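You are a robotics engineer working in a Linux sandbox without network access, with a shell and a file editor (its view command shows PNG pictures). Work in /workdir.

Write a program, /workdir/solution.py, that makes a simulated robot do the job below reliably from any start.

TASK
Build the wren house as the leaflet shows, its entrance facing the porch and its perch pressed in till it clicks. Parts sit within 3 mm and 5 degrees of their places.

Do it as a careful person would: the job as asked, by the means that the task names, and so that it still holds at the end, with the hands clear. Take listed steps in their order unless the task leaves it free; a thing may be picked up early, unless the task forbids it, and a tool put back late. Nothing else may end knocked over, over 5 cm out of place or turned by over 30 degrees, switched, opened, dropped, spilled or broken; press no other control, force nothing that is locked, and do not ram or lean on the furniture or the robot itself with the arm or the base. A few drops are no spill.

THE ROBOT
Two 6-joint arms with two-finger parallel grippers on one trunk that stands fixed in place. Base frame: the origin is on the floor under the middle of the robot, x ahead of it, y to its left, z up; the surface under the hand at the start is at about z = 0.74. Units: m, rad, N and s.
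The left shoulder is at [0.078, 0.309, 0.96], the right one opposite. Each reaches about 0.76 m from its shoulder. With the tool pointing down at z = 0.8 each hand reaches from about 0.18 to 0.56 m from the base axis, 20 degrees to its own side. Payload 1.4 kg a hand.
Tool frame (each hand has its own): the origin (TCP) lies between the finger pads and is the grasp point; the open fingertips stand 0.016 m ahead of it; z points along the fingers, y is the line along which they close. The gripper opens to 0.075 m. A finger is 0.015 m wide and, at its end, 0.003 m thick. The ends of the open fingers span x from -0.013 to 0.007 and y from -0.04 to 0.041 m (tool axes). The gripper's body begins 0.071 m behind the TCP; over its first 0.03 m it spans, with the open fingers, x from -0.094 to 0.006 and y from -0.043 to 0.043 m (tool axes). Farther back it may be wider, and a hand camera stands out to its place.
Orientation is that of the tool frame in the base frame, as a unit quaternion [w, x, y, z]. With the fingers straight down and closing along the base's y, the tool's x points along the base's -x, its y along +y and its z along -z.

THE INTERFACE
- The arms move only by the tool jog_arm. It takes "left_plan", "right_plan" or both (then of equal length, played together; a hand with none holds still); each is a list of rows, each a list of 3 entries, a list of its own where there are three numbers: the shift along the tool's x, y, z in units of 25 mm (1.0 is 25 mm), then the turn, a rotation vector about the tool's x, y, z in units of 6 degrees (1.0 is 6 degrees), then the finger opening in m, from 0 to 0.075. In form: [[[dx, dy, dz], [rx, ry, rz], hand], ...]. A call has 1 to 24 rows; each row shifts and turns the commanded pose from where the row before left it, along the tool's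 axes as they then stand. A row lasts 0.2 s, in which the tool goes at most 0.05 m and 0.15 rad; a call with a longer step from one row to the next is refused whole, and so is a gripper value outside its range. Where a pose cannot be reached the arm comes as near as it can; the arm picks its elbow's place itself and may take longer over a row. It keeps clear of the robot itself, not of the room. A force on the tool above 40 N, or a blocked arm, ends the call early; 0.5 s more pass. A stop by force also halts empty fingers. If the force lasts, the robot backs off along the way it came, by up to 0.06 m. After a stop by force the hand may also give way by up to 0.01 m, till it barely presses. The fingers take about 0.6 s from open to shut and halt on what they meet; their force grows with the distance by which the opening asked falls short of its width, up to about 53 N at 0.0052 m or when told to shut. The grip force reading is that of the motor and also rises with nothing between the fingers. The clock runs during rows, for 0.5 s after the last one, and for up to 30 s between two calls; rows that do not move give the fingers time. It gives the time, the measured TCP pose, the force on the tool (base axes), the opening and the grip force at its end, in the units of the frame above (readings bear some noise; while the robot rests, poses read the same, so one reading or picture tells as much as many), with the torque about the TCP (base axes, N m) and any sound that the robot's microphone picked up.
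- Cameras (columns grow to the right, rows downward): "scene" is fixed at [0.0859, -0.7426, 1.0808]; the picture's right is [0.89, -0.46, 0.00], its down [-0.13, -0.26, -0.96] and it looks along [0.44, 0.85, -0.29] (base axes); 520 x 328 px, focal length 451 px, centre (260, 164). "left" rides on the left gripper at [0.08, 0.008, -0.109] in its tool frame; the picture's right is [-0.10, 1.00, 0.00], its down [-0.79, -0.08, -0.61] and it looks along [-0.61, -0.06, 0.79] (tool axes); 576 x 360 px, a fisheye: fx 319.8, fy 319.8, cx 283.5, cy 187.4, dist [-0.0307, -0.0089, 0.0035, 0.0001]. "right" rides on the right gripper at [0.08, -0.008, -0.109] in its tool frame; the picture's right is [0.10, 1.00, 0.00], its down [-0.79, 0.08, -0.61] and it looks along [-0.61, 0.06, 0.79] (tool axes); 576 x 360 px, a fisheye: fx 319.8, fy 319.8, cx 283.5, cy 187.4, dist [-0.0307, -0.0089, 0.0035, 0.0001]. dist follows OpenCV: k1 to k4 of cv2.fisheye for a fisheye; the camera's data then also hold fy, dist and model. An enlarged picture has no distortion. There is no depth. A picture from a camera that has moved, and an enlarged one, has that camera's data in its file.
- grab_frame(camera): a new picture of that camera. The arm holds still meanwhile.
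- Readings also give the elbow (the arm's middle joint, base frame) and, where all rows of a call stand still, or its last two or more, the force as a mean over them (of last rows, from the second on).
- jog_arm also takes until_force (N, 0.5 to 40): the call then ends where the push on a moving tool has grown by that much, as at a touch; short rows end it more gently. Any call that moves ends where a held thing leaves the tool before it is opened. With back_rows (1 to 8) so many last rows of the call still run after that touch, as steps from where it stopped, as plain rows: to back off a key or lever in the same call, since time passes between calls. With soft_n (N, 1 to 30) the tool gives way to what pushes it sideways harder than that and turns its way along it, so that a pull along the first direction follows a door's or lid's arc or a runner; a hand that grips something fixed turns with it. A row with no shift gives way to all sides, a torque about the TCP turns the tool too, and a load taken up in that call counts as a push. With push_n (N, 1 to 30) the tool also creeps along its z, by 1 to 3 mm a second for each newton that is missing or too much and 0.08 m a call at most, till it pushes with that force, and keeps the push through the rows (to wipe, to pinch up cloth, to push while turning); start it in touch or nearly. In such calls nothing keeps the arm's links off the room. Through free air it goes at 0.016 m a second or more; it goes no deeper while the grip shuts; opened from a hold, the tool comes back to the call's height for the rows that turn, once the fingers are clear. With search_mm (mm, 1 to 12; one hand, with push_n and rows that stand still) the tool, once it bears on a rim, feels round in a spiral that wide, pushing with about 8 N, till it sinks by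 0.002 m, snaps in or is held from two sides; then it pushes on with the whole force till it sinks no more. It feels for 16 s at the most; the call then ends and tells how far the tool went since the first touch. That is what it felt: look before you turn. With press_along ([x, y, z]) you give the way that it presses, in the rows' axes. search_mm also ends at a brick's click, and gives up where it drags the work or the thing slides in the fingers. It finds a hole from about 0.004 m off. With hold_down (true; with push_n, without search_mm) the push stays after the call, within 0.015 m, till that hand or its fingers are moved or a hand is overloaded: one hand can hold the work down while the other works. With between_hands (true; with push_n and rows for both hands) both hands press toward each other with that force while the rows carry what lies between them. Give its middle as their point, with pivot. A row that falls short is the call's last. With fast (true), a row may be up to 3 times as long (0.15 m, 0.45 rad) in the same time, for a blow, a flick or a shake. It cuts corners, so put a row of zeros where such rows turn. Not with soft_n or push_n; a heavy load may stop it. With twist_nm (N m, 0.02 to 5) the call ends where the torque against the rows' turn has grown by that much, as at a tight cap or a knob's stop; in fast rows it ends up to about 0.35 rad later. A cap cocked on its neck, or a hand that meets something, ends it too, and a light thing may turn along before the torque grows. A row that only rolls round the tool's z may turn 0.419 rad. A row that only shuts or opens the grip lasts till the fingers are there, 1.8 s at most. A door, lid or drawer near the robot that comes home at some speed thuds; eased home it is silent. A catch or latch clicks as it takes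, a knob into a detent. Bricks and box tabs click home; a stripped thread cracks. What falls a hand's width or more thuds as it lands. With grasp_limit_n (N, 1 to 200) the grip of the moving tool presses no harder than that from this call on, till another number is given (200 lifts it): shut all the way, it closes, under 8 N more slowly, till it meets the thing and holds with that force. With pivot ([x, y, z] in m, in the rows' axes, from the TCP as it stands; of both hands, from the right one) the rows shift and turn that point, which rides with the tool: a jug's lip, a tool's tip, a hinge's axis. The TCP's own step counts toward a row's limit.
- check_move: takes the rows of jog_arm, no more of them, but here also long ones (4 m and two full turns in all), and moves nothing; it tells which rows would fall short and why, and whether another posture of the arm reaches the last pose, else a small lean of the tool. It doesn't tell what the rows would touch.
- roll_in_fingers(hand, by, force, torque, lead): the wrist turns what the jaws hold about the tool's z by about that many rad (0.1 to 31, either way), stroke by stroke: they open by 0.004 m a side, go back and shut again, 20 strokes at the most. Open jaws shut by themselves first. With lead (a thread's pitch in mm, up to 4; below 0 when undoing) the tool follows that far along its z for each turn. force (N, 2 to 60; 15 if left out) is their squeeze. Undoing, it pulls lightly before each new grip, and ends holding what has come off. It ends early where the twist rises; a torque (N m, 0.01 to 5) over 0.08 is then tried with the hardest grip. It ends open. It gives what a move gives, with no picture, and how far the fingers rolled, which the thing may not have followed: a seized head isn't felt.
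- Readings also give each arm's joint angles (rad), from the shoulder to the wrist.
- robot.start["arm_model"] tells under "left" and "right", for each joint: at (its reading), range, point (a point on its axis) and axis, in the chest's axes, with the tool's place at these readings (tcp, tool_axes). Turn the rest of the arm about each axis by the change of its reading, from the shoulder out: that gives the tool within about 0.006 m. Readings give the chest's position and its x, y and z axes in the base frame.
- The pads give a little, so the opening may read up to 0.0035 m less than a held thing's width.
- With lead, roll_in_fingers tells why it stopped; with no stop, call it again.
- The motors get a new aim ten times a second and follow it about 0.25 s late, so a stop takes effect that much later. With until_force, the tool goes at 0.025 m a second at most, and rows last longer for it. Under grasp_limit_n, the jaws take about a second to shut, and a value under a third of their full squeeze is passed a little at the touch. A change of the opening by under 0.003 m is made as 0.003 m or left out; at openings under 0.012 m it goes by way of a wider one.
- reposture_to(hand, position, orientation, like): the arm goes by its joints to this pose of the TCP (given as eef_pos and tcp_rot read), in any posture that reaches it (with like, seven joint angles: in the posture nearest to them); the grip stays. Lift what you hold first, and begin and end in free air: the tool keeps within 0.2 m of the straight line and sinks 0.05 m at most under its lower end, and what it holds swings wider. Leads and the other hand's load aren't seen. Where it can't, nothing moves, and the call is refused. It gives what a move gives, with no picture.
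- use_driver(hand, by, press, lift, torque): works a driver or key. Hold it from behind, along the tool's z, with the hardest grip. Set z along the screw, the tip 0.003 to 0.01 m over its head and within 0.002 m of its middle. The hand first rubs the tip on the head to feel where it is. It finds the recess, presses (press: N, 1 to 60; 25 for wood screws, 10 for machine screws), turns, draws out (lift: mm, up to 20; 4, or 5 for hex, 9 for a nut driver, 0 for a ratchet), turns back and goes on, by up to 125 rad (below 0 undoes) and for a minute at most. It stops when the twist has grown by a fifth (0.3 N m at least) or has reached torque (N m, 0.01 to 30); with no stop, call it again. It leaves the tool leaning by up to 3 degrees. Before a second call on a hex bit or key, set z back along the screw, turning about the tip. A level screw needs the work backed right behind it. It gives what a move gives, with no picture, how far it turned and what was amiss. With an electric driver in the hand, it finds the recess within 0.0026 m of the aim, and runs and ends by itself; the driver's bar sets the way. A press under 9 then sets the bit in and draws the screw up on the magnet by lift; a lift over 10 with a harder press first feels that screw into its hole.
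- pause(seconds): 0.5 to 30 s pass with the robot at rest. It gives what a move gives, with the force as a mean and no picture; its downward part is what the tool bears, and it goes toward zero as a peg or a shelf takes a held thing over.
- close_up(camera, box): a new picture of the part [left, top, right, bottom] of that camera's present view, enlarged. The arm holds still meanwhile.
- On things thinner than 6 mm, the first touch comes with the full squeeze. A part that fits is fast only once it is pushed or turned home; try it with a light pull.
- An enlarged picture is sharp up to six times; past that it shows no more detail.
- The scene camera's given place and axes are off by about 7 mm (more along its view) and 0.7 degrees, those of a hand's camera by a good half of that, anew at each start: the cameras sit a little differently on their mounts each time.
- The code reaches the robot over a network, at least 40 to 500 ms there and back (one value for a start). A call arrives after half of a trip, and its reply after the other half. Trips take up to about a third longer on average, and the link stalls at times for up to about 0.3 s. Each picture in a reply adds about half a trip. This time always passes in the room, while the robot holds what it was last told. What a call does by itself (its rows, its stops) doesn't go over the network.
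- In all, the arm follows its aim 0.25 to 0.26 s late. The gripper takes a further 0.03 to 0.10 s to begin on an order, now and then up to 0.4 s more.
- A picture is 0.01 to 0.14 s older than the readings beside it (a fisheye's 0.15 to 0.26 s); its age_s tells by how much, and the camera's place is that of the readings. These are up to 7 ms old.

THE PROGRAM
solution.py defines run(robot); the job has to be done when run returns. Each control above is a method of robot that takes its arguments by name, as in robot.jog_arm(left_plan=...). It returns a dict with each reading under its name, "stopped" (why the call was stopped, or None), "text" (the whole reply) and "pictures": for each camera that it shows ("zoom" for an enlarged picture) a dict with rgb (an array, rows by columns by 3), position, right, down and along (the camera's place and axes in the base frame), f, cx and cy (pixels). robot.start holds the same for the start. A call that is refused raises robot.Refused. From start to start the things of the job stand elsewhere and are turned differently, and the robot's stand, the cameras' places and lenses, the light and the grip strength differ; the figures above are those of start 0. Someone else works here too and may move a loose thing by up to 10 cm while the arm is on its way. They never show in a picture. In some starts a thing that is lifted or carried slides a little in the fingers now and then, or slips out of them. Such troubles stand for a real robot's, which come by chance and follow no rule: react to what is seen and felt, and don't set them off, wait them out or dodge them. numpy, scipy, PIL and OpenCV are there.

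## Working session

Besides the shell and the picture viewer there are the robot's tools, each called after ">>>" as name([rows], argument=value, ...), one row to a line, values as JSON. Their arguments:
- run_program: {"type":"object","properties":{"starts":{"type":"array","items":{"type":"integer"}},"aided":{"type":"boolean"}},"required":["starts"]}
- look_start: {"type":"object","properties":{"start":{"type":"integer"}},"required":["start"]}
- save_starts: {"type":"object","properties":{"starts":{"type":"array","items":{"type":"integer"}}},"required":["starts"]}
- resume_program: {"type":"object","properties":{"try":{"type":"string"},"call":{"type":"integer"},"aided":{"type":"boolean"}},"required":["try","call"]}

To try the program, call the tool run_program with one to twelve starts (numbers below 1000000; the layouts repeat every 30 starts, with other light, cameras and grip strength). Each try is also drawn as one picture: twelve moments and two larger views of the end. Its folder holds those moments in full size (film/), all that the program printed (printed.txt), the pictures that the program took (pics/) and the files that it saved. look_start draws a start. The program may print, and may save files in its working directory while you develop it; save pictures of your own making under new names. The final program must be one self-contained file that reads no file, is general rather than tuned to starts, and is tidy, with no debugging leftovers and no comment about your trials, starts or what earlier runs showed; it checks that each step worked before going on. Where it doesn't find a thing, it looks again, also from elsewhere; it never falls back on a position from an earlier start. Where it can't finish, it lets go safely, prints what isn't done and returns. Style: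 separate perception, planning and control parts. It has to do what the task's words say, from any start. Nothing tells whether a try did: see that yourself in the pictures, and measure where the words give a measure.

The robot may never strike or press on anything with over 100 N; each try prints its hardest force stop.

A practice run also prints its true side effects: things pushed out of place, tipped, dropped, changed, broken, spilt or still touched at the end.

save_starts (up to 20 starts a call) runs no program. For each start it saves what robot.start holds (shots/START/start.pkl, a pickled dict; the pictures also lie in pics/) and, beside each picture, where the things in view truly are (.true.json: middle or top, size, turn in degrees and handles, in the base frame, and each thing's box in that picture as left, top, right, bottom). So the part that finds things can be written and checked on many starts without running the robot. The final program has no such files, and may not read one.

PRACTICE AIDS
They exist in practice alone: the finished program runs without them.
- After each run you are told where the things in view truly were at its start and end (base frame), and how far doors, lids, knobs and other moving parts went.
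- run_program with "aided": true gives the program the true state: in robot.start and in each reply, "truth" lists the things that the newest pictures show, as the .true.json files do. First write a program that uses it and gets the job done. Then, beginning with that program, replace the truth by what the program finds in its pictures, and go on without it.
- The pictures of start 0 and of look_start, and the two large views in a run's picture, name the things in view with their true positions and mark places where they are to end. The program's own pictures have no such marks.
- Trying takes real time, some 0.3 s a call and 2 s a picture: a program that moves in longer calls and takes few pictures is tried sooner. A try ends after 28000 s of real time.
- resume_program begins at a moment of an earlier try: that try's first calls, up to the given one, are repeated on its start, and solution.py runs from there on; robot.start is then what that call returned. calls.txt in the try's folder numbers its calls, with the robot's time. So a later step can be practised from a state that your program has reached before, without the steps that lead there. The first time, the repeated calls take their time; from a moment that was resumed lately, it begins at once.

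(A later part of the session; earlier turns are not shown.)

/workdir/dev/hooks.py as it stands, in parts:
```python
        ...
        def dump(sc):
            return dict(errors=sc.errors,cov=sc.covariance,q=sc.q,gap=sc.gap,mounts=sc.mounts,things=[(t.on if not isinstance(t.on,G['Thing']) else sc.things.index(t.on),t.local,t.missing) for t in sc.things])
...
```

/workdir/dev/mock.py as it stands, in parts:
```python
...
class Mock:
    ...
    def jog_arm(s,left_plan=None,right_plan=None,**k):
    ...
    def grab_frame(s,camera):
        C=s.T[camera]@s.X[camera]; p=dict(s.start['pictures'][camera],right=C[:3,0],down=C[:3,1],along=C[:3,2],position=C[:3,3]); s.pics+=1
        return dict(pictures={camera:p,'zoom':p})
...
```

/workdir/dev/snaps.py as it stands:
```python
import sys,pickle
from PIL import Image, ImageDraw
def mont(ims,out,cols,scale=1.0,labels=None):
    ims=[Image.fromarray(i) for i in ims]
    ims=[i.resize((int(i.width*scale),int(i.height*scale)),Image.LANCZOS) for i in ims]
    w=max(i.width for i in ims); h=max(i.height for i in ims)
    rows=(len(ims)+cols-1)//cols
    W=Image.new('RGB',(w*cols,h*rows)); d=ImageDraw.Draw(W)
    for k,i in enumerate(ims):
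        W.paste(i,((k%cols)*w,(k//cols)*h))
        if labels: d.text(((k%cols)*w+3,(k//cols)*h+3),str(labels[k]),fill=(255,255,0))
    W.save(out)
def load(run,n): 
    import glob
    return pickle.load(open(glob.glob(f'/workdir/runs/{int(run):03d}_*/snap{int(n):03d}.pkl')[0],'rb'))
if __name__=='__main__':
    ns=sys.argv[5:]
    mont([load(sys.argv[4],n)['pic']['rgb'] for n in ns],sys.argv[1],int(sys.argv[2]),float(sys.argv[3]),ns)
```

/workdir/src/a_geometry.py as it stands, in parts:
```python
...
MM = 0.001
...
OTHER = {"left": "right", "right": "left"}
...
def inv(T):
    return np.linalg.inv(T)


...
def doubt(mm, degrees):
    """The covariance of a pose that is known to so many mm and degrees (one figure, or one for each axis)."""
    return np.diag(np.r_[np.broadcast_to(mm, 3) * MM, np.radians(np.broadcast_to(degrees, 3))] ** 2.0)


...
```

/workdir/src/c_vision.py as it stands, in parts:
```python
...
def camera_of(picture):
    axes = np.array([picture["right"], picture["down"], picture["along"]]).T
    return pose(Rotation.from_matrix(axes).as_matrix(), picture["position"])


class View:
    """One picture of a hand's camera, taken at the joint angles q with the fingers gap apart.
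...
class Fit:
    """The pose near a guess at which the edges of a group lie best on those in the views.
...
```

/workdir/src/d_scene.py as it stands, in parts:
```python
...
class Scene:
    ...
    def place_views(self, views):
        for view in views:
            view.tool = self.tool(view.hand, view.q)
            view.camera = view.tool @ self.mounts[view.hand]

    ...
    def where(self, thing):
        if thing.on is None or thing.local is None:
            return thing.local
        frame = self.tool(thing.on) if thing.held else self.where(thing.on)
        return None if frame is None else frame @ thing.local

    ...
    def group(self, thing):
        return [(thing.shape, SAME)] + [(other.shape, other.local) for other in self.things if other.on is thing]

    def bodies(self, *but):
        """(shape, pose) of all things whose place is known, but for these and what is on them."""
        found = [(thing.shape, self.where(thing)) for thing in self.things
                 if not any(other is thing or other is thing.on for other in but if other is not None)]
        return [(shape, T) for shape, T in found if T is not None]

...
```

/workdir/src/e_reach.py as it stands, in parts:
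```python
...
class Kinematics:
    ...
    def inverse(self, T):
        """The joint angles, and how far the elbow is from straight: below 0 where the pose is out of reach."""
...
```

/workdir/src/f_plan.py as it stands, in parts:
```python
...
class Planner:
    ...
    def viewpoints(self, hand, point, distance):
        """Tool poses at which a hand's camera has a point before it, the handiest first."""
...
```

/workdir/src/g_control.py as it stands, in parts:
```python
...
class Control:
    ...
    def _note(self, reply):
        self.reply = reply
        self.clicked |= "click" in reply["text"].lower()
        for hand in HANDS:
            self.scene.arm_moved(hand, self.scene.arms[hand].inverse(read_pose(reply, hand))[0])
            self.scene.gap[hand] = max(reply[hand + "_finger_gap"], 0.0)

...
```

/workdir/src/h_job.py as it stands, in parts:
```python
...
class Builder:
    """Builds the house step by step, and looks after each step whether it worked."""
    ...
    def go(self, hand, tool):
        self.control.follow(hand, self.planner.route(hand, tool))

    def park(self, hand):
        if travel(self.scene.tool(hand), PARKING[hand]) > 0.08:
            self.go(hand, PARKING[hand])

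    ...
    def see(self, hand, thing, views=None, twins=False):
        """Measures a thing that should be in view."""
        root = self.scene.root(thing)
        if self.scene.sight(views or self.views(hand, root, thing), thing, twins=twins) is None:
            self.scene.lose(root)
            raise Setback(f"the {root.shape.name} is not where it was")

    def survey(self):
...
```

```bash
cd /workdir/runs; cut -c1-230 015_start61/log.txt; echo; cat 015_start73/log.txt | cut -c1-200
```

```text
   0.0 #1 BUILD 
   0.0 #1 SURVEY 
       r p[329.9 -39.3 956.1] lag[-0.4  0.6 -1.1 -0.1 -0.1  0.3] F[-1.8 -1.3 -1. ] gap 75.1   
         v002 fingers True [-0.5 -2.6  3.2  0.  -0.1 -0. ]
       r p[ 415.3 -220.9  959.1] lag[-0.2 -0.9  0.9  0.3  0.1 -0.2] F[-2.  -1.  -1.6] gap 75.1   
       r p[ 235.5 -240.8  980.2] lag[-0.5 -0.8 -0.2 -0.1  0.2 -0.3] F[-1.2 -0.3 -1.9] gap 75.1   
       l p[344.3 131.  979.8] lag[ 1.1  0.6  0.2  0.2 -0.4  0.2] F[-1.6  1.7 -1.1] gap 75.1   
         v006 fingers True [ 0.9 -0.5  2.5 -0.  -0.  -0. ]
       l p[393.8 339.4 981.2] lag[ 1.1 -0.6 -1.2 -0.4  0.  -0.3] F[ 0.  -0.4 -0.7] gap 75.1   
       l p[250.5 340.2 995.7] lag[-0.5  0.2 -0.7 -0.2  0.7  0. ] F[0.8 0.7 1.4] gap 75.1   
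         v001 search floor ok 1.00/464 
         v003 sight floor ok 0.98/445 [ 1.  -6.8  0.3 -0.1 -0.1 -0.1]
         v004 sight floor ok 0.99/236 [-0.2  0.1 -1.1  0.   0.  -0. ]
         v005 sight floor ok 0.97/414 [  2.    4.1 -10.2   1.    0.1   1.1]
         v005 search rack ok 0.96/534 
         v007 sight floor ok 0.99/468 [ 2.7 -1.3 -3.4 -0.2 -0.4 -0.1]
         v007 sight rack ok 0.90/533 [ 0.7  0.6  0.1 -0.   0.1  0. ]
         v008 sight floor ok 0.99/441 [ 0.1 -2.7  1.7 -0.2  0.1  0.1]
         v008 sight rack ok 0.93/522 [-0.2 -0.6  0.8 -0.  -0.   0. ]
         v001 search_wide tray ok 0.77/278 
         v001 search_wide leaflet ok 0.95/543 
         v001 sight tray ok 0.82/28 [ 0.5  0.7  0.3 -0.  -0.1  0.2]
         v001 search roof panel FAIL 0.98/108 
         v001 search roof panel FAIL 0.98/108 
         v001 search ridge beam FAIL 0.06/1 
         v003 sight tray ok 0.80/75 [-0.5 -0.5 -0.  -0.1 -0.  -0.2]
         v003 search roof panel ok 0.98/244 
         v003 search roof panel ok 0.96/245 
         v003 search ridge beam FAIL 0.26/17 
         v004 sight tray ok 0.77/176 [ 0.1  0.5 -0.8 -0.1  0.1  0. ]
         v004 sight roof panel ok 0.85/90 [ 0.1 -0.3  0.3 -0.  -0.   0. ]
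         v004 sight roof panel ok 0.90/241 [-0.1 -0.   0.2 -0.2 -0.  -0. ]
         v004 search ridge beam ok 0.84/152 
         v005 sight tray ok 0.86/106 [ 2.7 -2.6  2.2 -0.1 -0.3 -0.2]
         v005 sight roof panel ok 0.89/87 [-0.2 -0.3  0.5 -0.1  0.  -0. ]
         v005 sight roof panel ok 0.92/95 [-0.1  0.4 -0.   0.   0.   0.1]
         v005 sight ridge beam ok 0.94/187 [ 0.2  0.1  0.1 -0.1  0.  -0.1]
         v007 sight tray FAIL 0.60/6 
         v007 sight roof panel FAIL 0.81/21 
         v008 sight tray FAIL 0.37/10 
         v008 sight roof panel ok 0.93/96 [-4.2  2.6  2.   0.1  0.2 -0.3]
         v008 sight roof panel ok 0.73/162 [-0.8 -0.7  1.   0.   0.   0. ]
         v008 sight ridge beam FAIL 0.79/15 
         v001 search perch ok 0.75/114 
         v008 sight perch ok 0.61/43 [-1.3  4.8  0.1  0.2  0.   0.7]
  15.8 #15 LAY_FLOOR 
  15.8 #15 TAKE floor grip[-65.2   0.    4.  127.3 127.3  -0. ]
       r p[ 240.7 -241.1  987. ] lag[-0.1  0.4  0.  -0.   0.1  0.3] F[-0.5 -0.6 -0.4] gap 27.4   
       r p[451.5 -83.4 799. ] lag[ 0.8  0.4 -1.2  0.1  0.  -0.1] F[-1.3 -1.7  0.7] gap 27.4   
         v009 sight floor ok 1.00/410 [ 0.1 -0.5  0.3  0.  -0.  -0.1]
       r p[453.4 -82.1 768.9] lag[-1.2  1.2 -2.1  0.2 -0.1  0.1] F[ 0.1 -0.8  0.1] gap 27.4   
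         v010 sight floor ok 1.00/388 [-0.4  0.1 -0.1  0.1 -0.  -0. ]
       r p[451.9 -83.3 761.3] lag[ 0.4  0.4  0.4  0.2 -0.2  0.1] F[0.9 1.3 0.6] gap 27.4   
       r p[451.2 -83.8 760.8] lag[ 0.8 -0.3  0.5  0.1  0.1 -0.1] F[ 0.1 -0.   0.2] gap 19.2   
       r p[403.2 -28.8 761. ] lag[-2.  -2.5  0.6 -0.  -0.6  1. ] F[3.5 0.4 4.9] gap 19.2   
  33.5 #23 RELEASE floor 
       r p[403.1 -29.1 761.4] lag[ 0.3 -0.1 -0.4  0.  -0.   0.1] F[1.2 0.9 0.3] gap 27.4   
  35.2 #24 WITHDRAW right 
       r p[401.2 -29.2 794.8] lag[ 1.1  1.6  2.7 -0.3  0.2 -1. ] F[ 0.8  0.7 -0.9] gap 27.4   
         v011 sight floor ok 1.00/399 [-0.2  0.1  2.5  0.6 -0.2 -0.3]
  36.6 #26 FETCH plain gable
  36.6 #26 TAKE plain gable grip[   2.8   -0.   116.  -178.5    0.    23.5]
       r p[ 245.7 -408.5 1006.9] lag[-0.8  1.4 -1.8  0.1 -0.1 -0.1] F[-1.8  0.4  0. ] gap 27.4   
       l p[ 247.7  342.7 1000.6] lag[ 0.3  0.2 -0.2  0.1 -0.1 -0.1] F[ 1.3 -0.3  0.8] gap 33.7   
       l p[493.2 236.7 947.4] lag[ 1.7 -1.1 -2.6  0.5  0.2  0.4] F[-3.1  0.4  0. ] gap 33.7   
         v012 sight rack ok 0.84/650 [-0.6 -3.1  1.1 -0.2  0.1 -0.1]
       l p[491.1 240.3 887.5] lag[-1.2  0.4 -1.  -0.1 -0.  -0.1] F[-0.3  1.1  0.8] gap 33.7   
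         v013 sight rack ok 0.88/509 [-1.2  0.2 -0.4  0.   0.   0.1]
       l p[493.2 240.1 880.6] lag[-0.8 -1.7  0.8 -0.2 -0.1 -0.2] F[-0.1 -0.4  1.3] gap 33.7   
       l p[491.  241.8 878.3] lag[-1.4  0.7  3.2 -0.1  0.  -0.2] F[ 2.8 -0.3  0.1] gap 33.7   
       l p[492.  239.5 880.5] lag[ 0.  -0.6  0.6  0.3  0.   0. ] F[-0.1  0.5 -0.5] gap 33.7   
       l p[493.  238.4 882.5] lag[ 0.4 -1.2 -2.1  0.1 -0.1 -0. ] F[-1.6  0.4 -0.3] gap 9.2   
  51.9 #36 WITHDRAW left 
       l p[492.4 239.2 914.6] lag[ 0.6  0.7  3.8 -0.2 -0.1  0. ] F[ 0.3 -0.4 -2.2] gap 9.2   
  53.3 #37 DELIVER plain gable
       l p[317.5 -36.5 909.6] lag[ 0.6 -0.5 -2.3 -0.2 -0.1 -0.2] F[-0.3  0.6 -1.6] gap 9.2   
         v014 sight floor ok 0.90/206 [ 0.6  3.5 -0.2  0.4 -0.1 -0. ]
         v014 sight plain gable ok 0.68/117 [-0.3  2.1  0.4 -0.   0.4 -0.2]
       l p[318.8 -35.2 898.2] lag[ 0.2  0.  -2.1 -0.2  0.   0.2] F[ 0.2 -0.3 -0.1] gap 9.2   
         v015 sight floor ok 0.99/245 [ 0.1 -1.2 -0.3  0.  -0.   0.1]
         v015 sight plain gable ok 0.66/113 [ 0.5 -0.1  0.2 -0.1 -0.1 -0.1]
       l p[319.5 -34.9 892.2] lag[ 0.8  0.   0.6 -0.1  0.1  0.1] F[0.5 0.8 0.1] gap 9.2   
       l p[319.5 -34.7 891.3] lag[1.1 0.2 1.5 0.  0.  0. ] F[-0.2 -1.5 -0.5] gap 9.2   
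       l p[321.3 -36.1 893.5] lag[-1.6 -0.  -0.   0.1 -0.5 -0. ] F[-1.7  1.4 -1. ] gap 9.2   
       l p[320.1 -35.5 892.9] lag[-0.2 -0.2  0.2  0.   0.   0. ] F[-1.2  1.1 -1.4] gap 9.2   
       l p[320.2 -35.1 877.1] lag[-0.7  0.3 -1.9  0.   0.   0. ] F[-0.6  0.2  4.9] gap 9.2 {'until_force': 10}  
  64.6 #46 RELEASE plain gable
       l p[320.3 -35.1 877.6] lag[-0.2  0.  -0.5 -0.  -0.1  0. ] F[-0.2 -0.1  0. ] gap 23.3   
  66.4 #47 WITHDRAW left
       l p[320.5 -35.8 933.4] lag[ 0.5 -0.4  4.1  0.   0.   0.1] F[-0.7  0.  -1.2] gap 23.3   
  68.2 #48 CHECK left plain gable 
         v016 sight floor ok 1.00/215 [ 0.   0.5  0.4  0.1  0.  -0. ]
         v016 sight plain gable ok 0.89/158 [-0.5  0.1  0.1  0.1  0.2  0.2]
  68.2 #49 FETCH wall
  68.2 #49 TAKE wall grip[   2.8   -0.    83.  -178.5    0.    23.5]
       l p[276.6 274.2 896.1] lag[ 1.9  2.6 -0.3 -0.3  0.5  0.5] F[ 1.2 -0.7  0.4] gap 23.3   
       l p[277.1 274.7 895.9] lag[-0.5 -0.4  0.3 -0.2 -0.1 -0.1] F[-0.5 -0.1 -0.1] gap 34.4   
         v017 sight rack ok 0.97/548 [-1.4  0.   0.4 -0.   0.1  0.1]
       l p[281.  276.6 856.5] lag[-1.5 -1.5 -2.9  0.2  0.3 -0.4] F[ 0.  -0.1  1.1] gap 34.4   
         v018 sight rack ok 0.99/478 [ 0.1  0.1 -0.2 -0.   0.  -0.1]
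       l p[280.8 276.9 848.2] lag[-1.1 -1.2  0.3  0.3  0.1 -0.2] F[0.3 0.3 0.9] gap 34.4   
       l p[280.6 277.1 847.8] lag[-1.1 -1.   0.8  0.1 -0.3  0.2] F[ 0.2  0.1 -0.1] gap 34.4   
       l p[280.2 275.2 847.5] lag[ 0.8 -0.8  0.5  0.1 -0.3  0.3] F[-1.2  0.9 -1.1] gap 34.4   
       l p[279.8 276.4 847.7] lag[-1.1  0.6  0.1 -0.4 -0.  -0.3] F[ 0.8 -0.1 -0.2] gap 9.2   
  79.6 #58 WITHDRAW left 
       l p[279.6 276.7 882.1] lag[ 0.3  0.2  1.6  0.1 -0.  -0. ] F[ 0.6 -0.4 -0.8] gap 9.2   
  81.0 #59 DELIVER wall
       l p[307.4 108.1 881.5] lag[ 50.5 -37.4 -23.2  -4.    5.1 -36. ] F[-1.2  0.7  0. ] gap 9.2   
       l p[310.9  42.9 874. ] lag[ 0.6 -0.7 -1.4 -0.2  0.2 -0.6] F[-0.7  0.1 -0.9] gap 9.2   
         v019 sight floor ok 0.90/323 [-2.   1.3  0.4  0.1  0.4 -0.2]
         v019 sight wall ok 0.94/106 [-1.   0.3  0.8 -0.1  0.2 -0. ]
       l p[307.8  37.1 861.8] lag[ 0.4 -0.6 -1.   0.2 -0.1  0.4] F[-0.3  0.3  0.6] gap 9.2   
         v020 sight floor ok 0.89/265 [-0.   0.6 -0.   0.1  0.  -0. ]
         v020 sight wall ok 0.93/106 [ 0.2 -0.   0.2 -0.  -0.4  0. ]
       l p[305.1  36.3 855.5] lag[ 1.1 -2.4  2.  -0.1  0.3  0.3] F[ 2.  -1.3  1.4] gap 9.2   
       l p[307.5  34.3 859.1] lag[-0.3  0.7 -1.4 -0.  -0.1 -0. ] F[-0.7  2.3 -0.2] gap 9.2   
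       l p[307.5  34.3 859. ] lag[-0.3  0.7 -1.3 -0.  -0.1 -0. ] F[-1.4  1.1  0.1] gap 9.2   
       l p[304.6  35.6 856.1] lag[ 0.1 -2.4  1.7  0.1  0.1  0.1] F[ 0.9 -1.2 -0.6] gap 9.2   
       l p[307.7  35.  858.3] lag[ 0.5  0.5 -0.7 -0.1  0.  -0.1] F[-1.6  1.8 -1. ] gap 9.2   
       l p[307.1  34.3 855.3] lag[ -4.3   0.4 -15.    0.1   0.   -0.1] F[-1.4  2.6  1.2] gap 9.2 {'until_force': 10} stopped in row 5 (left hand): the force on the tool changed by as much as was asked; the commanded pose now lies 
       l p[308.3  34.8 859.4] lag[ 1.5  1.2  2.   0.2 -0.1 -0.2] F[ 2.1 -2.2 -0.9] gap 9.2   
!! the wall did not go in, by 14 mm
  96.1 #71 DELIVER wall
       l p[310.8  40.4 871.1] lag[-1.9  0.3  1.  -0.2  0.   0.1] F[ 0.5 -1.5 -0.6] gap 9.2   
         v021 sight floor ok 0.89/271 [-1.2 -1.6  0.3 -0.2  0.1  0.2]
         v021 sight wall ok 0.94/106 [ 0.  -0.1  0.  -0.1 -0.1  0. ]
       l p[306.9  38.5 863.7] lag[-0.  -2.2 -3.1 -0.1 -0.2  0.4] F[-0.2 -0.3  0.5] gap 9.2   
         v022 sight floor ok 0.91/288 [ 0.7  1.1 -0.1  0.1 -0.1 -0.1]
         v022 sight wall ok 0.91/103 [ 0.  -0.1  0.  -0.  -0.  -0. ]
       l p[306.3  37.  856.8] lag[ 1.8 -1.8  0.4  0.1  0.1 -0.1] F[-1.6  1.6 -0.2] gap 9.2   
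       l p[307.3  33.8 857.3] lag[-0.6  0.7  0.6  0.  -0.1  0.1] F[-0.6  1.  -1.6] gap 9.2   
       l p[307.3  33.8 857.5] lag[-0.6  0.7  0.4 -0.1 -0.   0.1] F[0.2 0.2 0.1] gap 9.2   
       l p[307.6  34.2 857.6] lag[-0.1  0.9  0.1 -0.2 -0.   0. ] F[ 0.6 -0.1 -0.6] gap 9.2   
       l p[307.7  35.6 857.3] lag[ 1.2  0.2  0.   0.   0.1 -0.1] F[ 1.5 -2.1 -0.9] gap 9.2   
       l p[306.2  35.9 841.4] lag[ 0.2 -1.3 -1.8  0.   0.1  0. ] F[-0.5  0.6  0. ] gap 9.2 {'until_force': 10}  
 104.7 #81 RELEASE wall
       l p[306.4  35.7 840.7] lag[ 0.2  0.3  0.8  0.1  0.1 -0.3] F[-0.4  0.8  0.6] gap 22.9   
 105.7 #82 WITHDRAW left
       l p[306.6  36.2 890.1] lag[ 1.3 -0.2  2.3  0.3  0.  -0. ] F[-0.2 -0.1 -0.7] gap 22.9   
 107.3 #83 CHECK left wall 
         v023 sight floor ok 0.92/324 [-0.5 -0.2  0.4 -0.   0.1  0. ]
         v023 sight wall ok 0.96/107 [-0.   0.1 -0.1 -0.3 -0.  -0.1]
 107.3 #84 FETCH wall
 107.3 #84 TAKE wall grip[   2.8    0.    82.7   -0.  -165.    -0. ]
       l p[347.3 264.1 897.3] lag[-0.2 -1.3 -1.2  0.4 -0.3 -0. ] F[ 1.1 -0.7  0.2] gap 22.9   
       l p[347.4 263.9 897.4] lag[-0.1  0.1 -0.1 -0.1  0.1 -0. ] F[ 0.3 -0.1 -0.1] gap 34.0   
         v024 sight rack ok 0.88/386 [ 0.2  0.1  0.7 -0.1 -0.   0. ]
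       l p[346.5 266.6 855. ] lag[ 2.3 -2.3 -1.3  0.1 -0.2 -0.2] F[0.2 0.  0.7] gap 34.0   
         v025 sight rack ok 0.96/409 [-0.6  0.7 -0.2  0.   0.   0.1]
       l p[347.8 266.7 848. ] lag[ 2.  -1.3  0.6 -0.3  0.4 -0.1] F[-2.5  1.7  0.1] gap 34.0   
       l p[350.4 264.9 848.4] lag[ 0.9  1.6 -0.2 -0.3  0.1  0. ] F[-2.1  1.2  0.2] gap 34.0   
       l p[347.9 265.  847.3] lag[ 0.3 -0.9  0.8 -0.   0.2  0.2] F[ 1.6 -0.5 -0.1] gap 34.0   
       l p[347.8 264.5 847.1] lag[-0.6 -0.1  0.1 -0.  -0.   0.2] F[ 0.4  0.1 -0. ] gap 9.2   
 116.8 #93 WITHDRAW left 
       l p[347.7 265.  882. ] lag[ 0.1 -0.2  1.3 -0.  -0.1 -0.2] F[ 0.  -0.2 -1.1] gap 9.2   
 118.2 #94 DELIVER wall
       l p[398.6  16.3 918.3] lag[ -9.7  13.2 -51.    4.4  -2.1  19.3] F[-2.7  1.7 -1.1] gap 9.2   
       l p[398.6  -9.4 873.3] lag[-0.7 -0.4 -1.8 -0.2 -0.   0.2] F[-3.   1.6 -0.6] gap 9.2   
         v026 sight floor ok 0.93/499 [-0.8  1.5  0.4  0.2  0.2  0.1]
         v026 sight wall ok 0.81/48 [ 0.2 -1.3  0.1 -0.3 -0.1 -0.1]
       l p[394.6 -16.5 861. ] lag[-0.1 -1.8 -0.2  0.  -0.4  0.1] F[ 0.5 -0.1  0.5] gap 9.2   
         v027 sight floor ok 0.87/520 [-0.1  0.8 -0.1  0.1  0.   0.1]
         v027 sight wall ok 0.83/48 [ 0.3  0.  -0.1  0.1 -0.3 -0.1]
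       l p[391.7 -16.4 855.8] lag[-1.6  0.5  1.7 -0.2 -0.2 -0.3] F[ 2.4 -1.1  0.9] gap 9.2   
       l p[391.1 -17.2 856.3] lag[-0.4  0.6  1.5 -0.1  0.1 -0.1] F[ 2.5 -1.9 -0.9] gap 9.2   
       l p[391.6 -18.2 857.2] lag[ 0.4 -0.3  0.7  0.2  0.  -0.1] F[ 0.7  1.  -2.1] gap 9.2   
       l p[391.4 -18.2 857.9] lag[ 0.7 -0.2  0.1  0.2  0.  -0.1] F[-1.2  1.5 -0.7] gap 9.2   
       l p[392.6 -17.2 859.3] lag[-0.3 -0.6 -1.6  0.2  0.1  0.3] F[-0.9  1.9 -0.5] gap 9.2   
       l p[391.2 -17.4 854.7] lag[  4.    0.5 -14.3  -0.1   0.7   0.2] F[-1.4  1.5  0.4] gap 9.2 {'until_force': 10} stopped in row 6 (left hand): the force on the tool changed by as much as was asked; the commanded pose now lies 
       l p[392.1 -17.7 858.9] lag[-0.8 -0.4  2.8 -0.1 -0.1 -0.1] F[ 1.7 -0.3 -1.4] gap 9.2   
!! the wall did not go in, by 13 mm
 133.8 #106 DELIVER wall
       l p[396.1 -10.7 871.6] lag[ 0.8 -0.2  0.4 -0.  -0.2 -0.5] F[ 0.3 -0.3 -1. ] gap 9.2   
         v028 sight floor ok 0.92/509 [-0.6 -2.4  0.5 -0.2  0.1  0.1]
         v028 sight wall ok 0.83/49 [-0.3  0.1  0.1  0.1  0.2 -0.1]
       l p[393.2 -14.9 864.2] lag[ 0.4  0.1 -3.4  0.   0.3  0.4] F[ 0.1  0.3 -0.3] gap 9.2   
         v029 sight floor ok 0.93/530 [ 0.3  2.8 -1.3  0.   0.1 -0.3]
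         v029 sight wall ok 0.84/49 [ 0.  0.  0.  0. -0. -0.]
       l p[391.7 -19.1 857.3] lag[-1.  -1.3 -1.8 -0.  -0.2  0.3] F[-0.1  0.   0. ] gap 9.2   
       l p[390.1 -19.3 854. ] lag[-0.9 -0.   1.7 -0.1 -0.2  0. ] F[1.3 0.4 1.3] gap 9.2   
       l p[390.  -19.4 854.3] lag[-0.7  0.1  1.4 -0.1 -0.2 -0.1] F[ 2.  -0.6 -0.3] gap 9.2   
       l p[390.3 -18.9 840.2] lag[-0.3  0.1 -2.4  0.1 -0.4 -0. ] F[1.1 1.5 2.9] gap 9.2 {'until_force': 10}  
 140.8 #114 RELEASE wall
       l p[390.  -19.4 839.3] lag[ 0.3  0.   1.   0.2 -0.   0. ] F[0.4 0.3 1.1] gap 22.9   
 141.8 #115 WITHDRAW left
       l p[390.4 -19.9 889.2] lag[-0.2 -0.5  2.4 -0.2  0.1  0.1] F[-1.3  0.9  0.5] gap 22.9   
 143.5 #116 CHECK left wall 
         v030 sight floor ok 0.95/492 [-0.7 -0.7  2.4  0.   0.2 -0. ]
         v030 sight wall ok 0.86/83 [ 0.3 -0.4  0.5  0.1  0.1  0. ]
 143.5 #117 FETCH entrance gable
 143.5 #117 TAKE entrance gable grip[   2.8   -0.   116.  -178.5    0.    23.5]
       l p[421.2 250.6 945.8] lag[ 1.7  1.4  0.3 -0.2  0.9 -0.5] F[ 2.8 -0.2  0.3] gap 22.9   
       l p[421.2 250.4 945.8] lag[ 0.2 -0.  -0.  -0.  -0.2  0.1] F[ 0.  -0.1 -0.5] gap 34.0   
         v031 sight rack ok 0.81/169 [ 0.7  0.1 -0.2 -0.  -0.1 -0.1]
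       l p[423.5 253.1 886.5] lag[-2.  -0.5 -0.   0.2  0.4 -0.2] F[-0.1  0.5  0.7] gap 34.0   
         v032 sight rack ok 0.83/167 [-0.5 -0.5 -0.1 -0.1  0.  -0. ]
       l p[423.2 252.5 881.3] lag[-1.1 -0.5 -0.1  0.1 -0.3  0.3] F[0.7 0.9 0.3] gap 34.0   
       l p[423.2 252.2 880.5] lag[-0.7 -0.5  0.6  0.  -0.3  0.3] F[-0.3  0.7  0.7] gap 34.0   
       l p[424.1 251.9 880.1] lag[ 0.2 -0.9  0.3 -0.2  0.  -0.3] F[-1.6  0.6  0.2] gap 9.2   
 152.4 #125 WITHDRAW left 
       l p[423.5 252.  913.5] lag[ 0.7  0.5  2.5 -0.2  0.   0. ] F[ 1.1  1.2 -2.2] gap 9.2   
 153.9 #126 DELIVER entrance gable
       l p[373.1  56.3 905.2] lag[ 1.3  0.9 -2.2 -0.3  0.2 -0.3] F[-0.4  0.1 -1. ] gap 9.2   
         v033 sight floor ok 0.62/284 [ 1.1 -0.5 -0.1 -0.1 -0.1  0.2]
         v033 sight entrance gable FAIL 0.58/81 
!! the entrance gable is not seen in the hand
 158.8 #128 DELIVER entrance gable
       l p[374.4  54.5 903.1] lag[-0.2  0.2  0.5  0.1 -0.2 -0.1] F[ 0.4  0.1 -0.1] gap 9.2   
         v034 sight floor ok 0.62/275 [-0.2 -0.2  0.1 -0.   0.   0.1]
         v034 sight entrance gable FAIL 0.58/81 
!! the entrance gable is not seen in the hand
 160.4 #130 DELIVER entrance gable
       l p[374.1  54.5 903. ] lag[-0.  -0.   0.5  0.1 -0.1  0. ] F[ 0.3 -0.2 -0.3] gap 9.2   
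         v035 sight floor ok 0.62/273 [-0. -0.  0.  0.  0.  0.]
         v035 sight entrance gable FAIL 0.58/81 
!! the entrance gable is not seen in the hand
 162.0 #132 DELIVER entrance gable
       l p[374.6  52.8 904.3] lag[-1.6 -1.2 -0.4  0.1 -0.2  0.3] F[-1.6  1.4 -0.4] gap 9.2   
         v036 sight floor ok 0.62/270 [ 0.2 -0.  -0.1 -0.  -0.   0. ]
         v036 sight entrance gable FAIL 0.60/83 
!! the entrance gable is not seen in the hand
 163.6 #134 WITHDRAW left
       l p[373.5  53.7 982.4] lag[ 2.3 -0.4  1.7  0.   0.1  0.2] F[-1.3  0.6 -1.8] gap 9.2   
       l p[ 246.2  409.  1006.4] lag[-1.4 -1.  -1.3 -0.3 -0.4 -0.2] F[ 1.2  0.6 -0.1] gap 9.2   
 170.5 #136 WITHDRAW right
       r p[ 247.3 -409.  1007.4] lag[ 0.  0. -0. -0.  0. -0.] F[ 0.2 -0.   0. ] gap 27.4   
errors {'left': array([-0.6, -0.3,  0.4, -0.2,  0.5, -1. ,  0. ,  0. ,  0.1,  0.9,  1.5,  0. ]), 'right': array([ 0.5, -0.1, -0.6, -0.4,  1.1, -1.5,  0. ,  0. ,  0.1,  1. ,  1. ,  0. ])} cpu 9.766491887

   0.0 #1 BUILD 
   0.0 #1 SURVEY 
       r p[331.3 -38.8 955.1] lag[-1.8  0.1 -0.1 -0.4 -0.2  0.4] F[-1.3 -1.4 -1.1] gap 75.0   
         v002 fingers True [-2.   0.2  7.4  0.3  0.1  0.1]
       r p[ 414.3 -220.9  960.6] lag[ 0.9 -0.7 -0.6  0.3  0.  -0.7] F[ 2.7  0.5 -0.5] gap 75.0   
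       r p[ 234.1 -239.4  980. ] lag[ 0.9  0.6 -0.   0.4  0.3  0.1] F[-0.7  0.7  0.2] gap 75.0   
       l p[344.7 128.6 980. ] lag[-0.4 -1.4  0.   0.2 -0.1  0.4] F[-1.3  1.9 -0.9] gap 75.0   
         v006 fingers True [ 0.3  0.8  9.7 -0.  -0.   0. ]
       l p[393.3 342.3 981.9] lag[ 1.7  2.3 -1.9 -0.2 -0.3 -0.6] F[-0.8  1.1 -0.6] gap 75.0   
       l p[250.7 339.1 993.5] lag[-0.7 -0.9  1.5 -0.3  0.3  0.1] F[ 1.9 -1.5  0.3] gap 75.0   
         v001 search floor ok 0.99/443 
         v003 sight floor ok 0.97/414 [-9.4  2.2 -1.6 -0.2  0.2 -0.1]
         v004 sight floor ok 1.00/484 [-0.5  0.4 -2.7  0.1  0.1  0. ]
         v005 sight floor ok 0.99/263 [ 2.7  0.7 -3.8  2.   1.1 -0.7]
         v005 search rack FAIL 0.95/170 
         v007 sight floor ok 0.96/230 [-1.6  0.3  1.7 -0.1  0.6 -0.2]
         v007 search rack ok 0.90/443 
         v008 sight floor ok 0.99/477 [-0.9 -2.2 -3.4 -0.1  0.   0. ]
         v008 sight rack ok 0.87/624 [-0.  -0.8  1.8 -0.   0.1  0.2]
         v001 search_wide leaflet ok 0.90/647 
         v001 search roof panel ok 0.87/228 
         v001 search roof panel FAIL 0.90/94 
         v003 sight roof panel ok 0.76/198 [-3.2  0.4  0.1 -0.2  0.1 -0.1]
         v003 search roof panel ok 0.98/217 
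         v004 sight roof panel ok 0.88/160 [ 0.2  1.1  1.7  0.2  0.1 -0.1]
         v004 sight roof panel ok 0.88/208 [-1.4 -0.7 -0.7  0.1  0.2  0. ]
         v004 search ridge beam ok 0.99/193 
         v005 sight roof panel ok 0.64/140 [ 7.8 -0.6  2.3  0.1 -0.4  0. ]
         v005 sight roof panel FAIL 0.40/90 
         v005 sight ridge beam ok 0.79/162 [-4.2  2.3 -0.8  0.1 -0.1  0.3]
         v008 sight roof panel ok 0.77/205 [-0.2  3.6  3.4  0.3 -0.2  0.3]
         v008 sight ridge beam ok 0.68/34 [ 0.2 -0.1 -0.   0.   0.   0. ]
         v001 search perch ok 0.86/118 
  16.1 #15 LAY_FLOOR 
Traceback (most recent call last):
  File "/workdir/dev/hooks.py", line 80, in run
    try: run0(robot)
         ~~~~^^^^^^^
  File "solution.py", line 1976, in run
    Builder(robot).build()
    ~~~~~~~~~~~~~~~~~~~~^^
  File "/workdir/dev/hooks.py", line 21, in g
    return f(self,*a,**k)
  File "solution.py", line 1966, in build
    self.step()
    ~~~~~~~~~^^
  File "solution.py", line 1957, in step
    self.lay_floor()
    ~~~~~~~~~~~~~~^^
  File "/workdir/dev/hooks.py", line 21, in g
    return f(self,*a,**k)
  File "solution.py", line 1829, in lay_floor
    for site in self.planner.sites()[:12]:
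                ~~~~~~~~~~~~~~~~~~^^
  File "solution.py", line 1523, in sites
    sites = self.open_spots(FLOOR, RESTS[FLOOR][0], 0.018, bodies, 0.025, 15)
  File "solution.py", line 1429, in open_spots
    corners = np.vstack([apply(scene.where(thing), np.vstack(thing.shape.corners)) for thing in (scene.rack, scene.tray)])
                         ~~~~~^^^^^^^^^^^^^^^^^^^^^^^^^^^^^^^^^^^^^^^^^^^^^^^^^^^^
  File "solution.py", line 84, in apply
    return np.asarray(points, float) @ np.swapaxes(T[..., :3, :3], -1, -2) + (T[:3, 3] if T.ndim == 2 else T[..., None, :3, 3])
                                                   ~^^^^^^^^^^^^^
TypeError: 'NoneType' object is not subscriptable
errors {'left': array([ 2.1, -0.5, -0.7, -0.3,  1.8,  1.2,  0. ,  0. ,  0.1,  1. ,  1. ,  0. ]), 'right': array([-2.2, -0.4,  0.8,  3.5, -0.4,  2. ,  0. ,  0. ,  0.2,  1. ,  1. ,  0. ])} cpu 4.7639000
```

```bash
cd /workdir/dev; cat > m.py <<'E'
"""python m.py RUN_DIR_PREFIX cols n n n ...  -> /tmp/m.png"""
import sys,glob,cv2,numpy as np
from snaps import mont
d=glob.glob('/workdir/runs/'+sys.argv[1]+'*')[0]
ns=sys.argv[3:]
ims=[cv2.imread('%s/v/%03d.jpg'%(d,int(n)))[...,::-1] for n in ns]
ims=[cv2.resize(i,None,fx=min(1,480/i.shape[0]),fy=min(1,480/i.shape[0]),interpolation=cv2.INTER_AREA) for i in ims]
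mont(ims,'/tmp/m.png',int(sys.argv[2]),1.0,ns)
E
python m.py 015_start61 3 14 15 19 20 26 33
```

```text
(no output)
```

View /tmp/m.png

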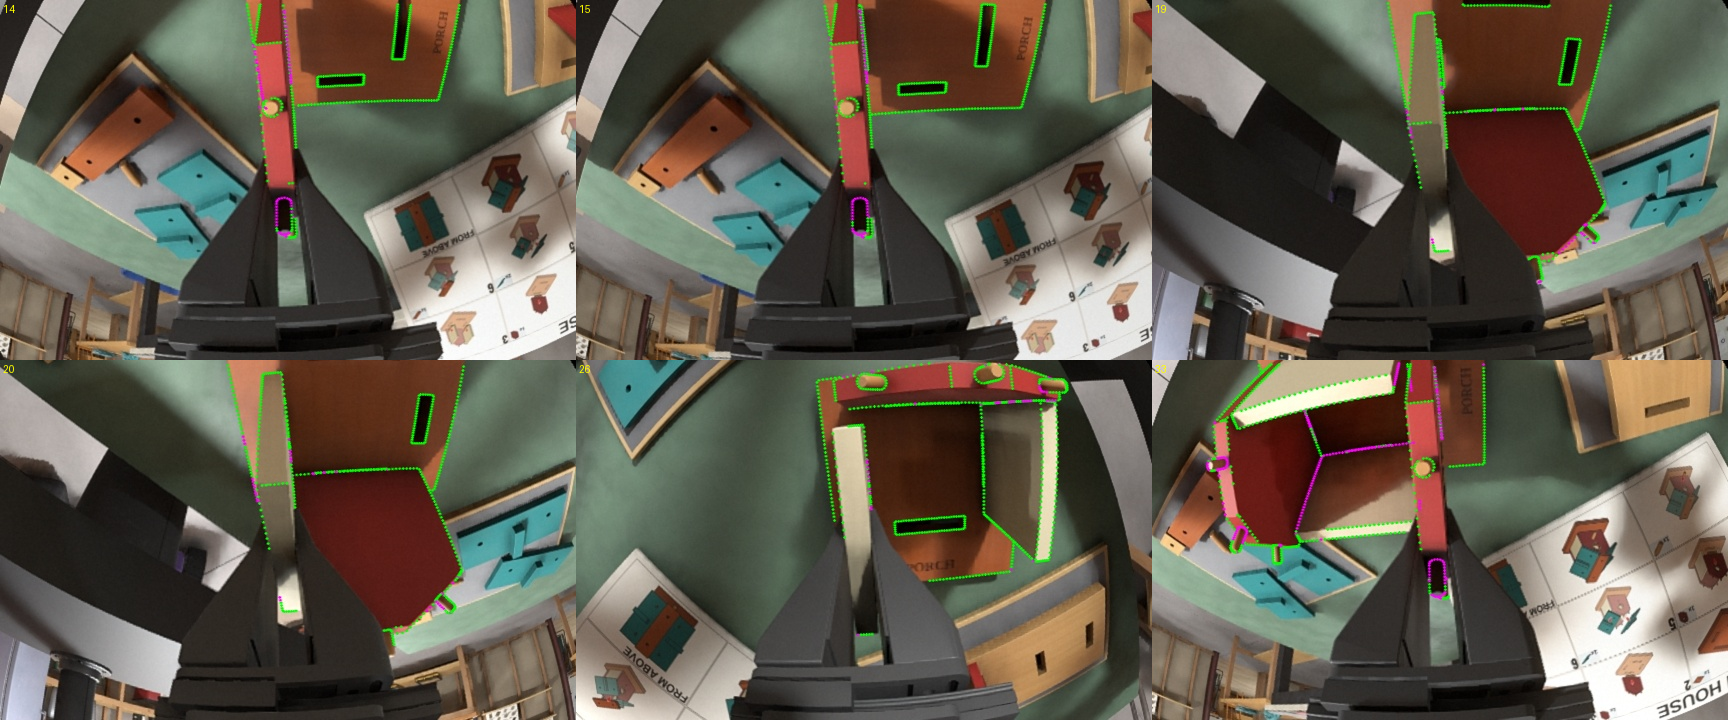

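```bash
cd /workdir/dev; cat > exp1.py <<'E'
import sys; sys.path.insert(0,'/workdir/src')
from h_job import *
import pickle
def run(robot):
    b=Builder(robot); sc=b.scene; c=b.control
    b.survey()
    hand='left' if sc.where(sc.house)[1,3]>0 else 'right'
    b.park(OTHER[hand])
    T=b.planner.viewpoints(hand,sc.where(sc.house)[:3,3],0.21)[0]
    b.go(hand,T); robot.pause(seconds=1)
    b.see(hand,sc.house)
    rng=np.random.default_rng(1); out=[]; total=np.zeros(3)
    for k in range(44):
        size=[6,6,3,1.0][k%4] if k<36 else 1.0
        d=rng.normal(size=3)*size*MM
        if size>2: d-=total*0.7
        total+=d
        rows=[[(d/0.025).tolist(),[0,0,0],0.075]]
        r=robot.jog_arm(**{hand+'_plan':rows}); c._note(r); rec=dict(d=d,reply={k:v for k,v in r.items() if k!='pictures'},looks=[])
        for j in range(2 if k%2==0 else 1):
            if j or k%2: r2=robot.pause(seconds=0.5); rec['reply2']={k:v for k,v in r2.items() if k!='pictures'}
            rp=robot.grab_frame(camera=hand); pic=rp['pictures'][hand]
            q=sc.arms[hand].inverse(camera_of(pic)@inv(c.mounts[hand]))[0]
            v=View(pic,c.casts[hand],hand,q,0.075); sc.place_views([v])
            f=Fit([v],sc.group(sc.house),sc.where(sc.house),doubt(10,5),sc.bodies(sc.house),reach=14)
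            rec['looks'].append(dict(q=q,tool=v.tool,camera=v.camera,pose=f.pose,share=f.share,count=f.count,info=f.information,age=pic.get('age_s'),time=rp.get('time'),waited=bool(j or k%2)))
        out.append(rec)
    pickle.dump(dict(out=out,hand=hand,start=robot.start,errors=sc.errors,mounts=sc.mounts),open('exp.pkl','wb'))
E
cat > ../solution.py <<'E'
import sys; sys.path.insert(0,'/workdir/dev')
from exp1 import run
E
```

```text
(no output)
```

>>> run_program(starts=[61,73])

```text
start 61: the program ran to its end; ended at 120 s after 171 calls; force stops 0; side effects: none; picture: runs/016_start61/film.png
truly, at the start (base frame, m): wren house floor middle [0.454, -0.018, 0.749], turned 101.0 degrees; plain gable middle [0.495, 0.239, 0.828], turned -100.0 degrees; entrance gable middle [0.426, 0.251, 0.828], turned -100.0 degrees; wren house wall middle [0.352, 0.264, 0.803], turned -100.0 degrees; roof panel middle [0.451, -0.229, 0.759], turned -95.0 degrees; wren house wall middle [0.283, 0.277, 0.803], turned -100.0 degrees; roof panel middle [0.481, -0.355, 0.759], turned -116.0 degrees; ridge beam middle [0.295, -0.24, 0.758], turned -5.0 degrees; perch middle [0.347, -0.282, 0.755], turned 144.0 degrees; roof parts board middle [0.391, -0.283, 0.751], turned -95.0 degrees; slotted wall board middle [0.387, 0.258, 0.752], turned -100.0 degrees
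truly, at the end (base frame, m): wren house floor middle [0.454, -0.018, 0.749], turned 101.0 degrees; plain gable middle [0.495, 0.239, 0.828], turned -100.0 degrees; entrance gable middle [0.426, 0.251, 0.828], turned -100.0 degrees; wren house wall middle [0.352, 0.264, 0.803], turned -100.0 degrees; roof panel middle [0.451, -0.229, 0.759], turned -95.0 degrees; wren house wall middle [0.283, 0.277, 0.803], turned -100.0 degrees; roof panel middle [0.481, -0.355, 0.759], turned -116.0 degrees; ridge beam middle [0.295, -0.24, 0.758], turned -5.0 degrees; perch middle [0.347, -0.282, 0.755], turned 144.0 degrees; roof parts board middle [0.391, -0.283, 0.751], turned -95.0 degrees; slotted wall board middle [0.387, 0.258, 0.752], turned -100.0 degrees; wren house leaflet middle [0.696, 0.109, 0.873], turned -84.0 degrees

start 73: the program ran to its end; ended at 124 s after 172 calls; force stops 0; side effects: none; picture: runs/016_start73/film.png
truly, at the start (base frame, m): wren house floor middle [0.306, 0.092, 0.749], turned 50.0 degrees; plain gable middle [0.447, 0.375, 0.828], turned -93.0 degrees; entrance gable middle [0.377, 0.379, 0.828], turned -93.0 degrees; wren house wall middle [0.302, 0.384, 0.803], turned -93.0 degrees; roof panel middle [0.393, -0.119, 0.759], turned 57.0 degrees; wren house wall middle [0.232, 0.388, 0.803], turned -93.0 degrees; roof panel middle [0.419, -0.306, 0.759], turned 68.0 degrees; ridge beam middle [0.234, -0.128, 0.758], turned 172.0 degrees; perch middle [0.267, -0.302, 0.755], turned 58.0 degrees; roof parts board middle [0.338, -0.206, 0.751], turned -94.0 degrees; slotted wall board middle [0.337, 0.382, 0.752], turned -93.0 degrees; wren house leaflet middle [0.636, 0.046, 0.873], turned -95.0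 degrees
truly, at the end (base frame, m): wren house floor middle [0.306, 0.092, 0.749], turned 50.0 degrees; plain gable middle [0.447, 0.375, 0.828], turned -93.0 degrees; entrance gable middle [0.377, 0.379, 0.828], turned -93.0 degrees; wren house wall middle [0.302, 0.384, 0.803], turned -93.0 degrees; roof panel middle [0.393, -0.119, 0.759], turned 57.0 degrees; wren house wall middle [0.232, 0.388, 0.803], turned -93.0 degrees; roof panel middle [0.419, -0.306, 0.759], turned 68.0 degrees; ridge beam middle [0.234, -0.128, 0.758], turned 172.0 degrees; perch middle [0.267, -0.302, 0.755], turned 58.0 degrees; slotted wall board middle [0.337, 0.382, 0.752], turned -93.0 degrees; roof parts board middle [0.338, -0.206, 0.751], turned -94.0 degrees; wren house leaflet middle [0.636, 0.046, 0.873], turned -95.0 degrees
```

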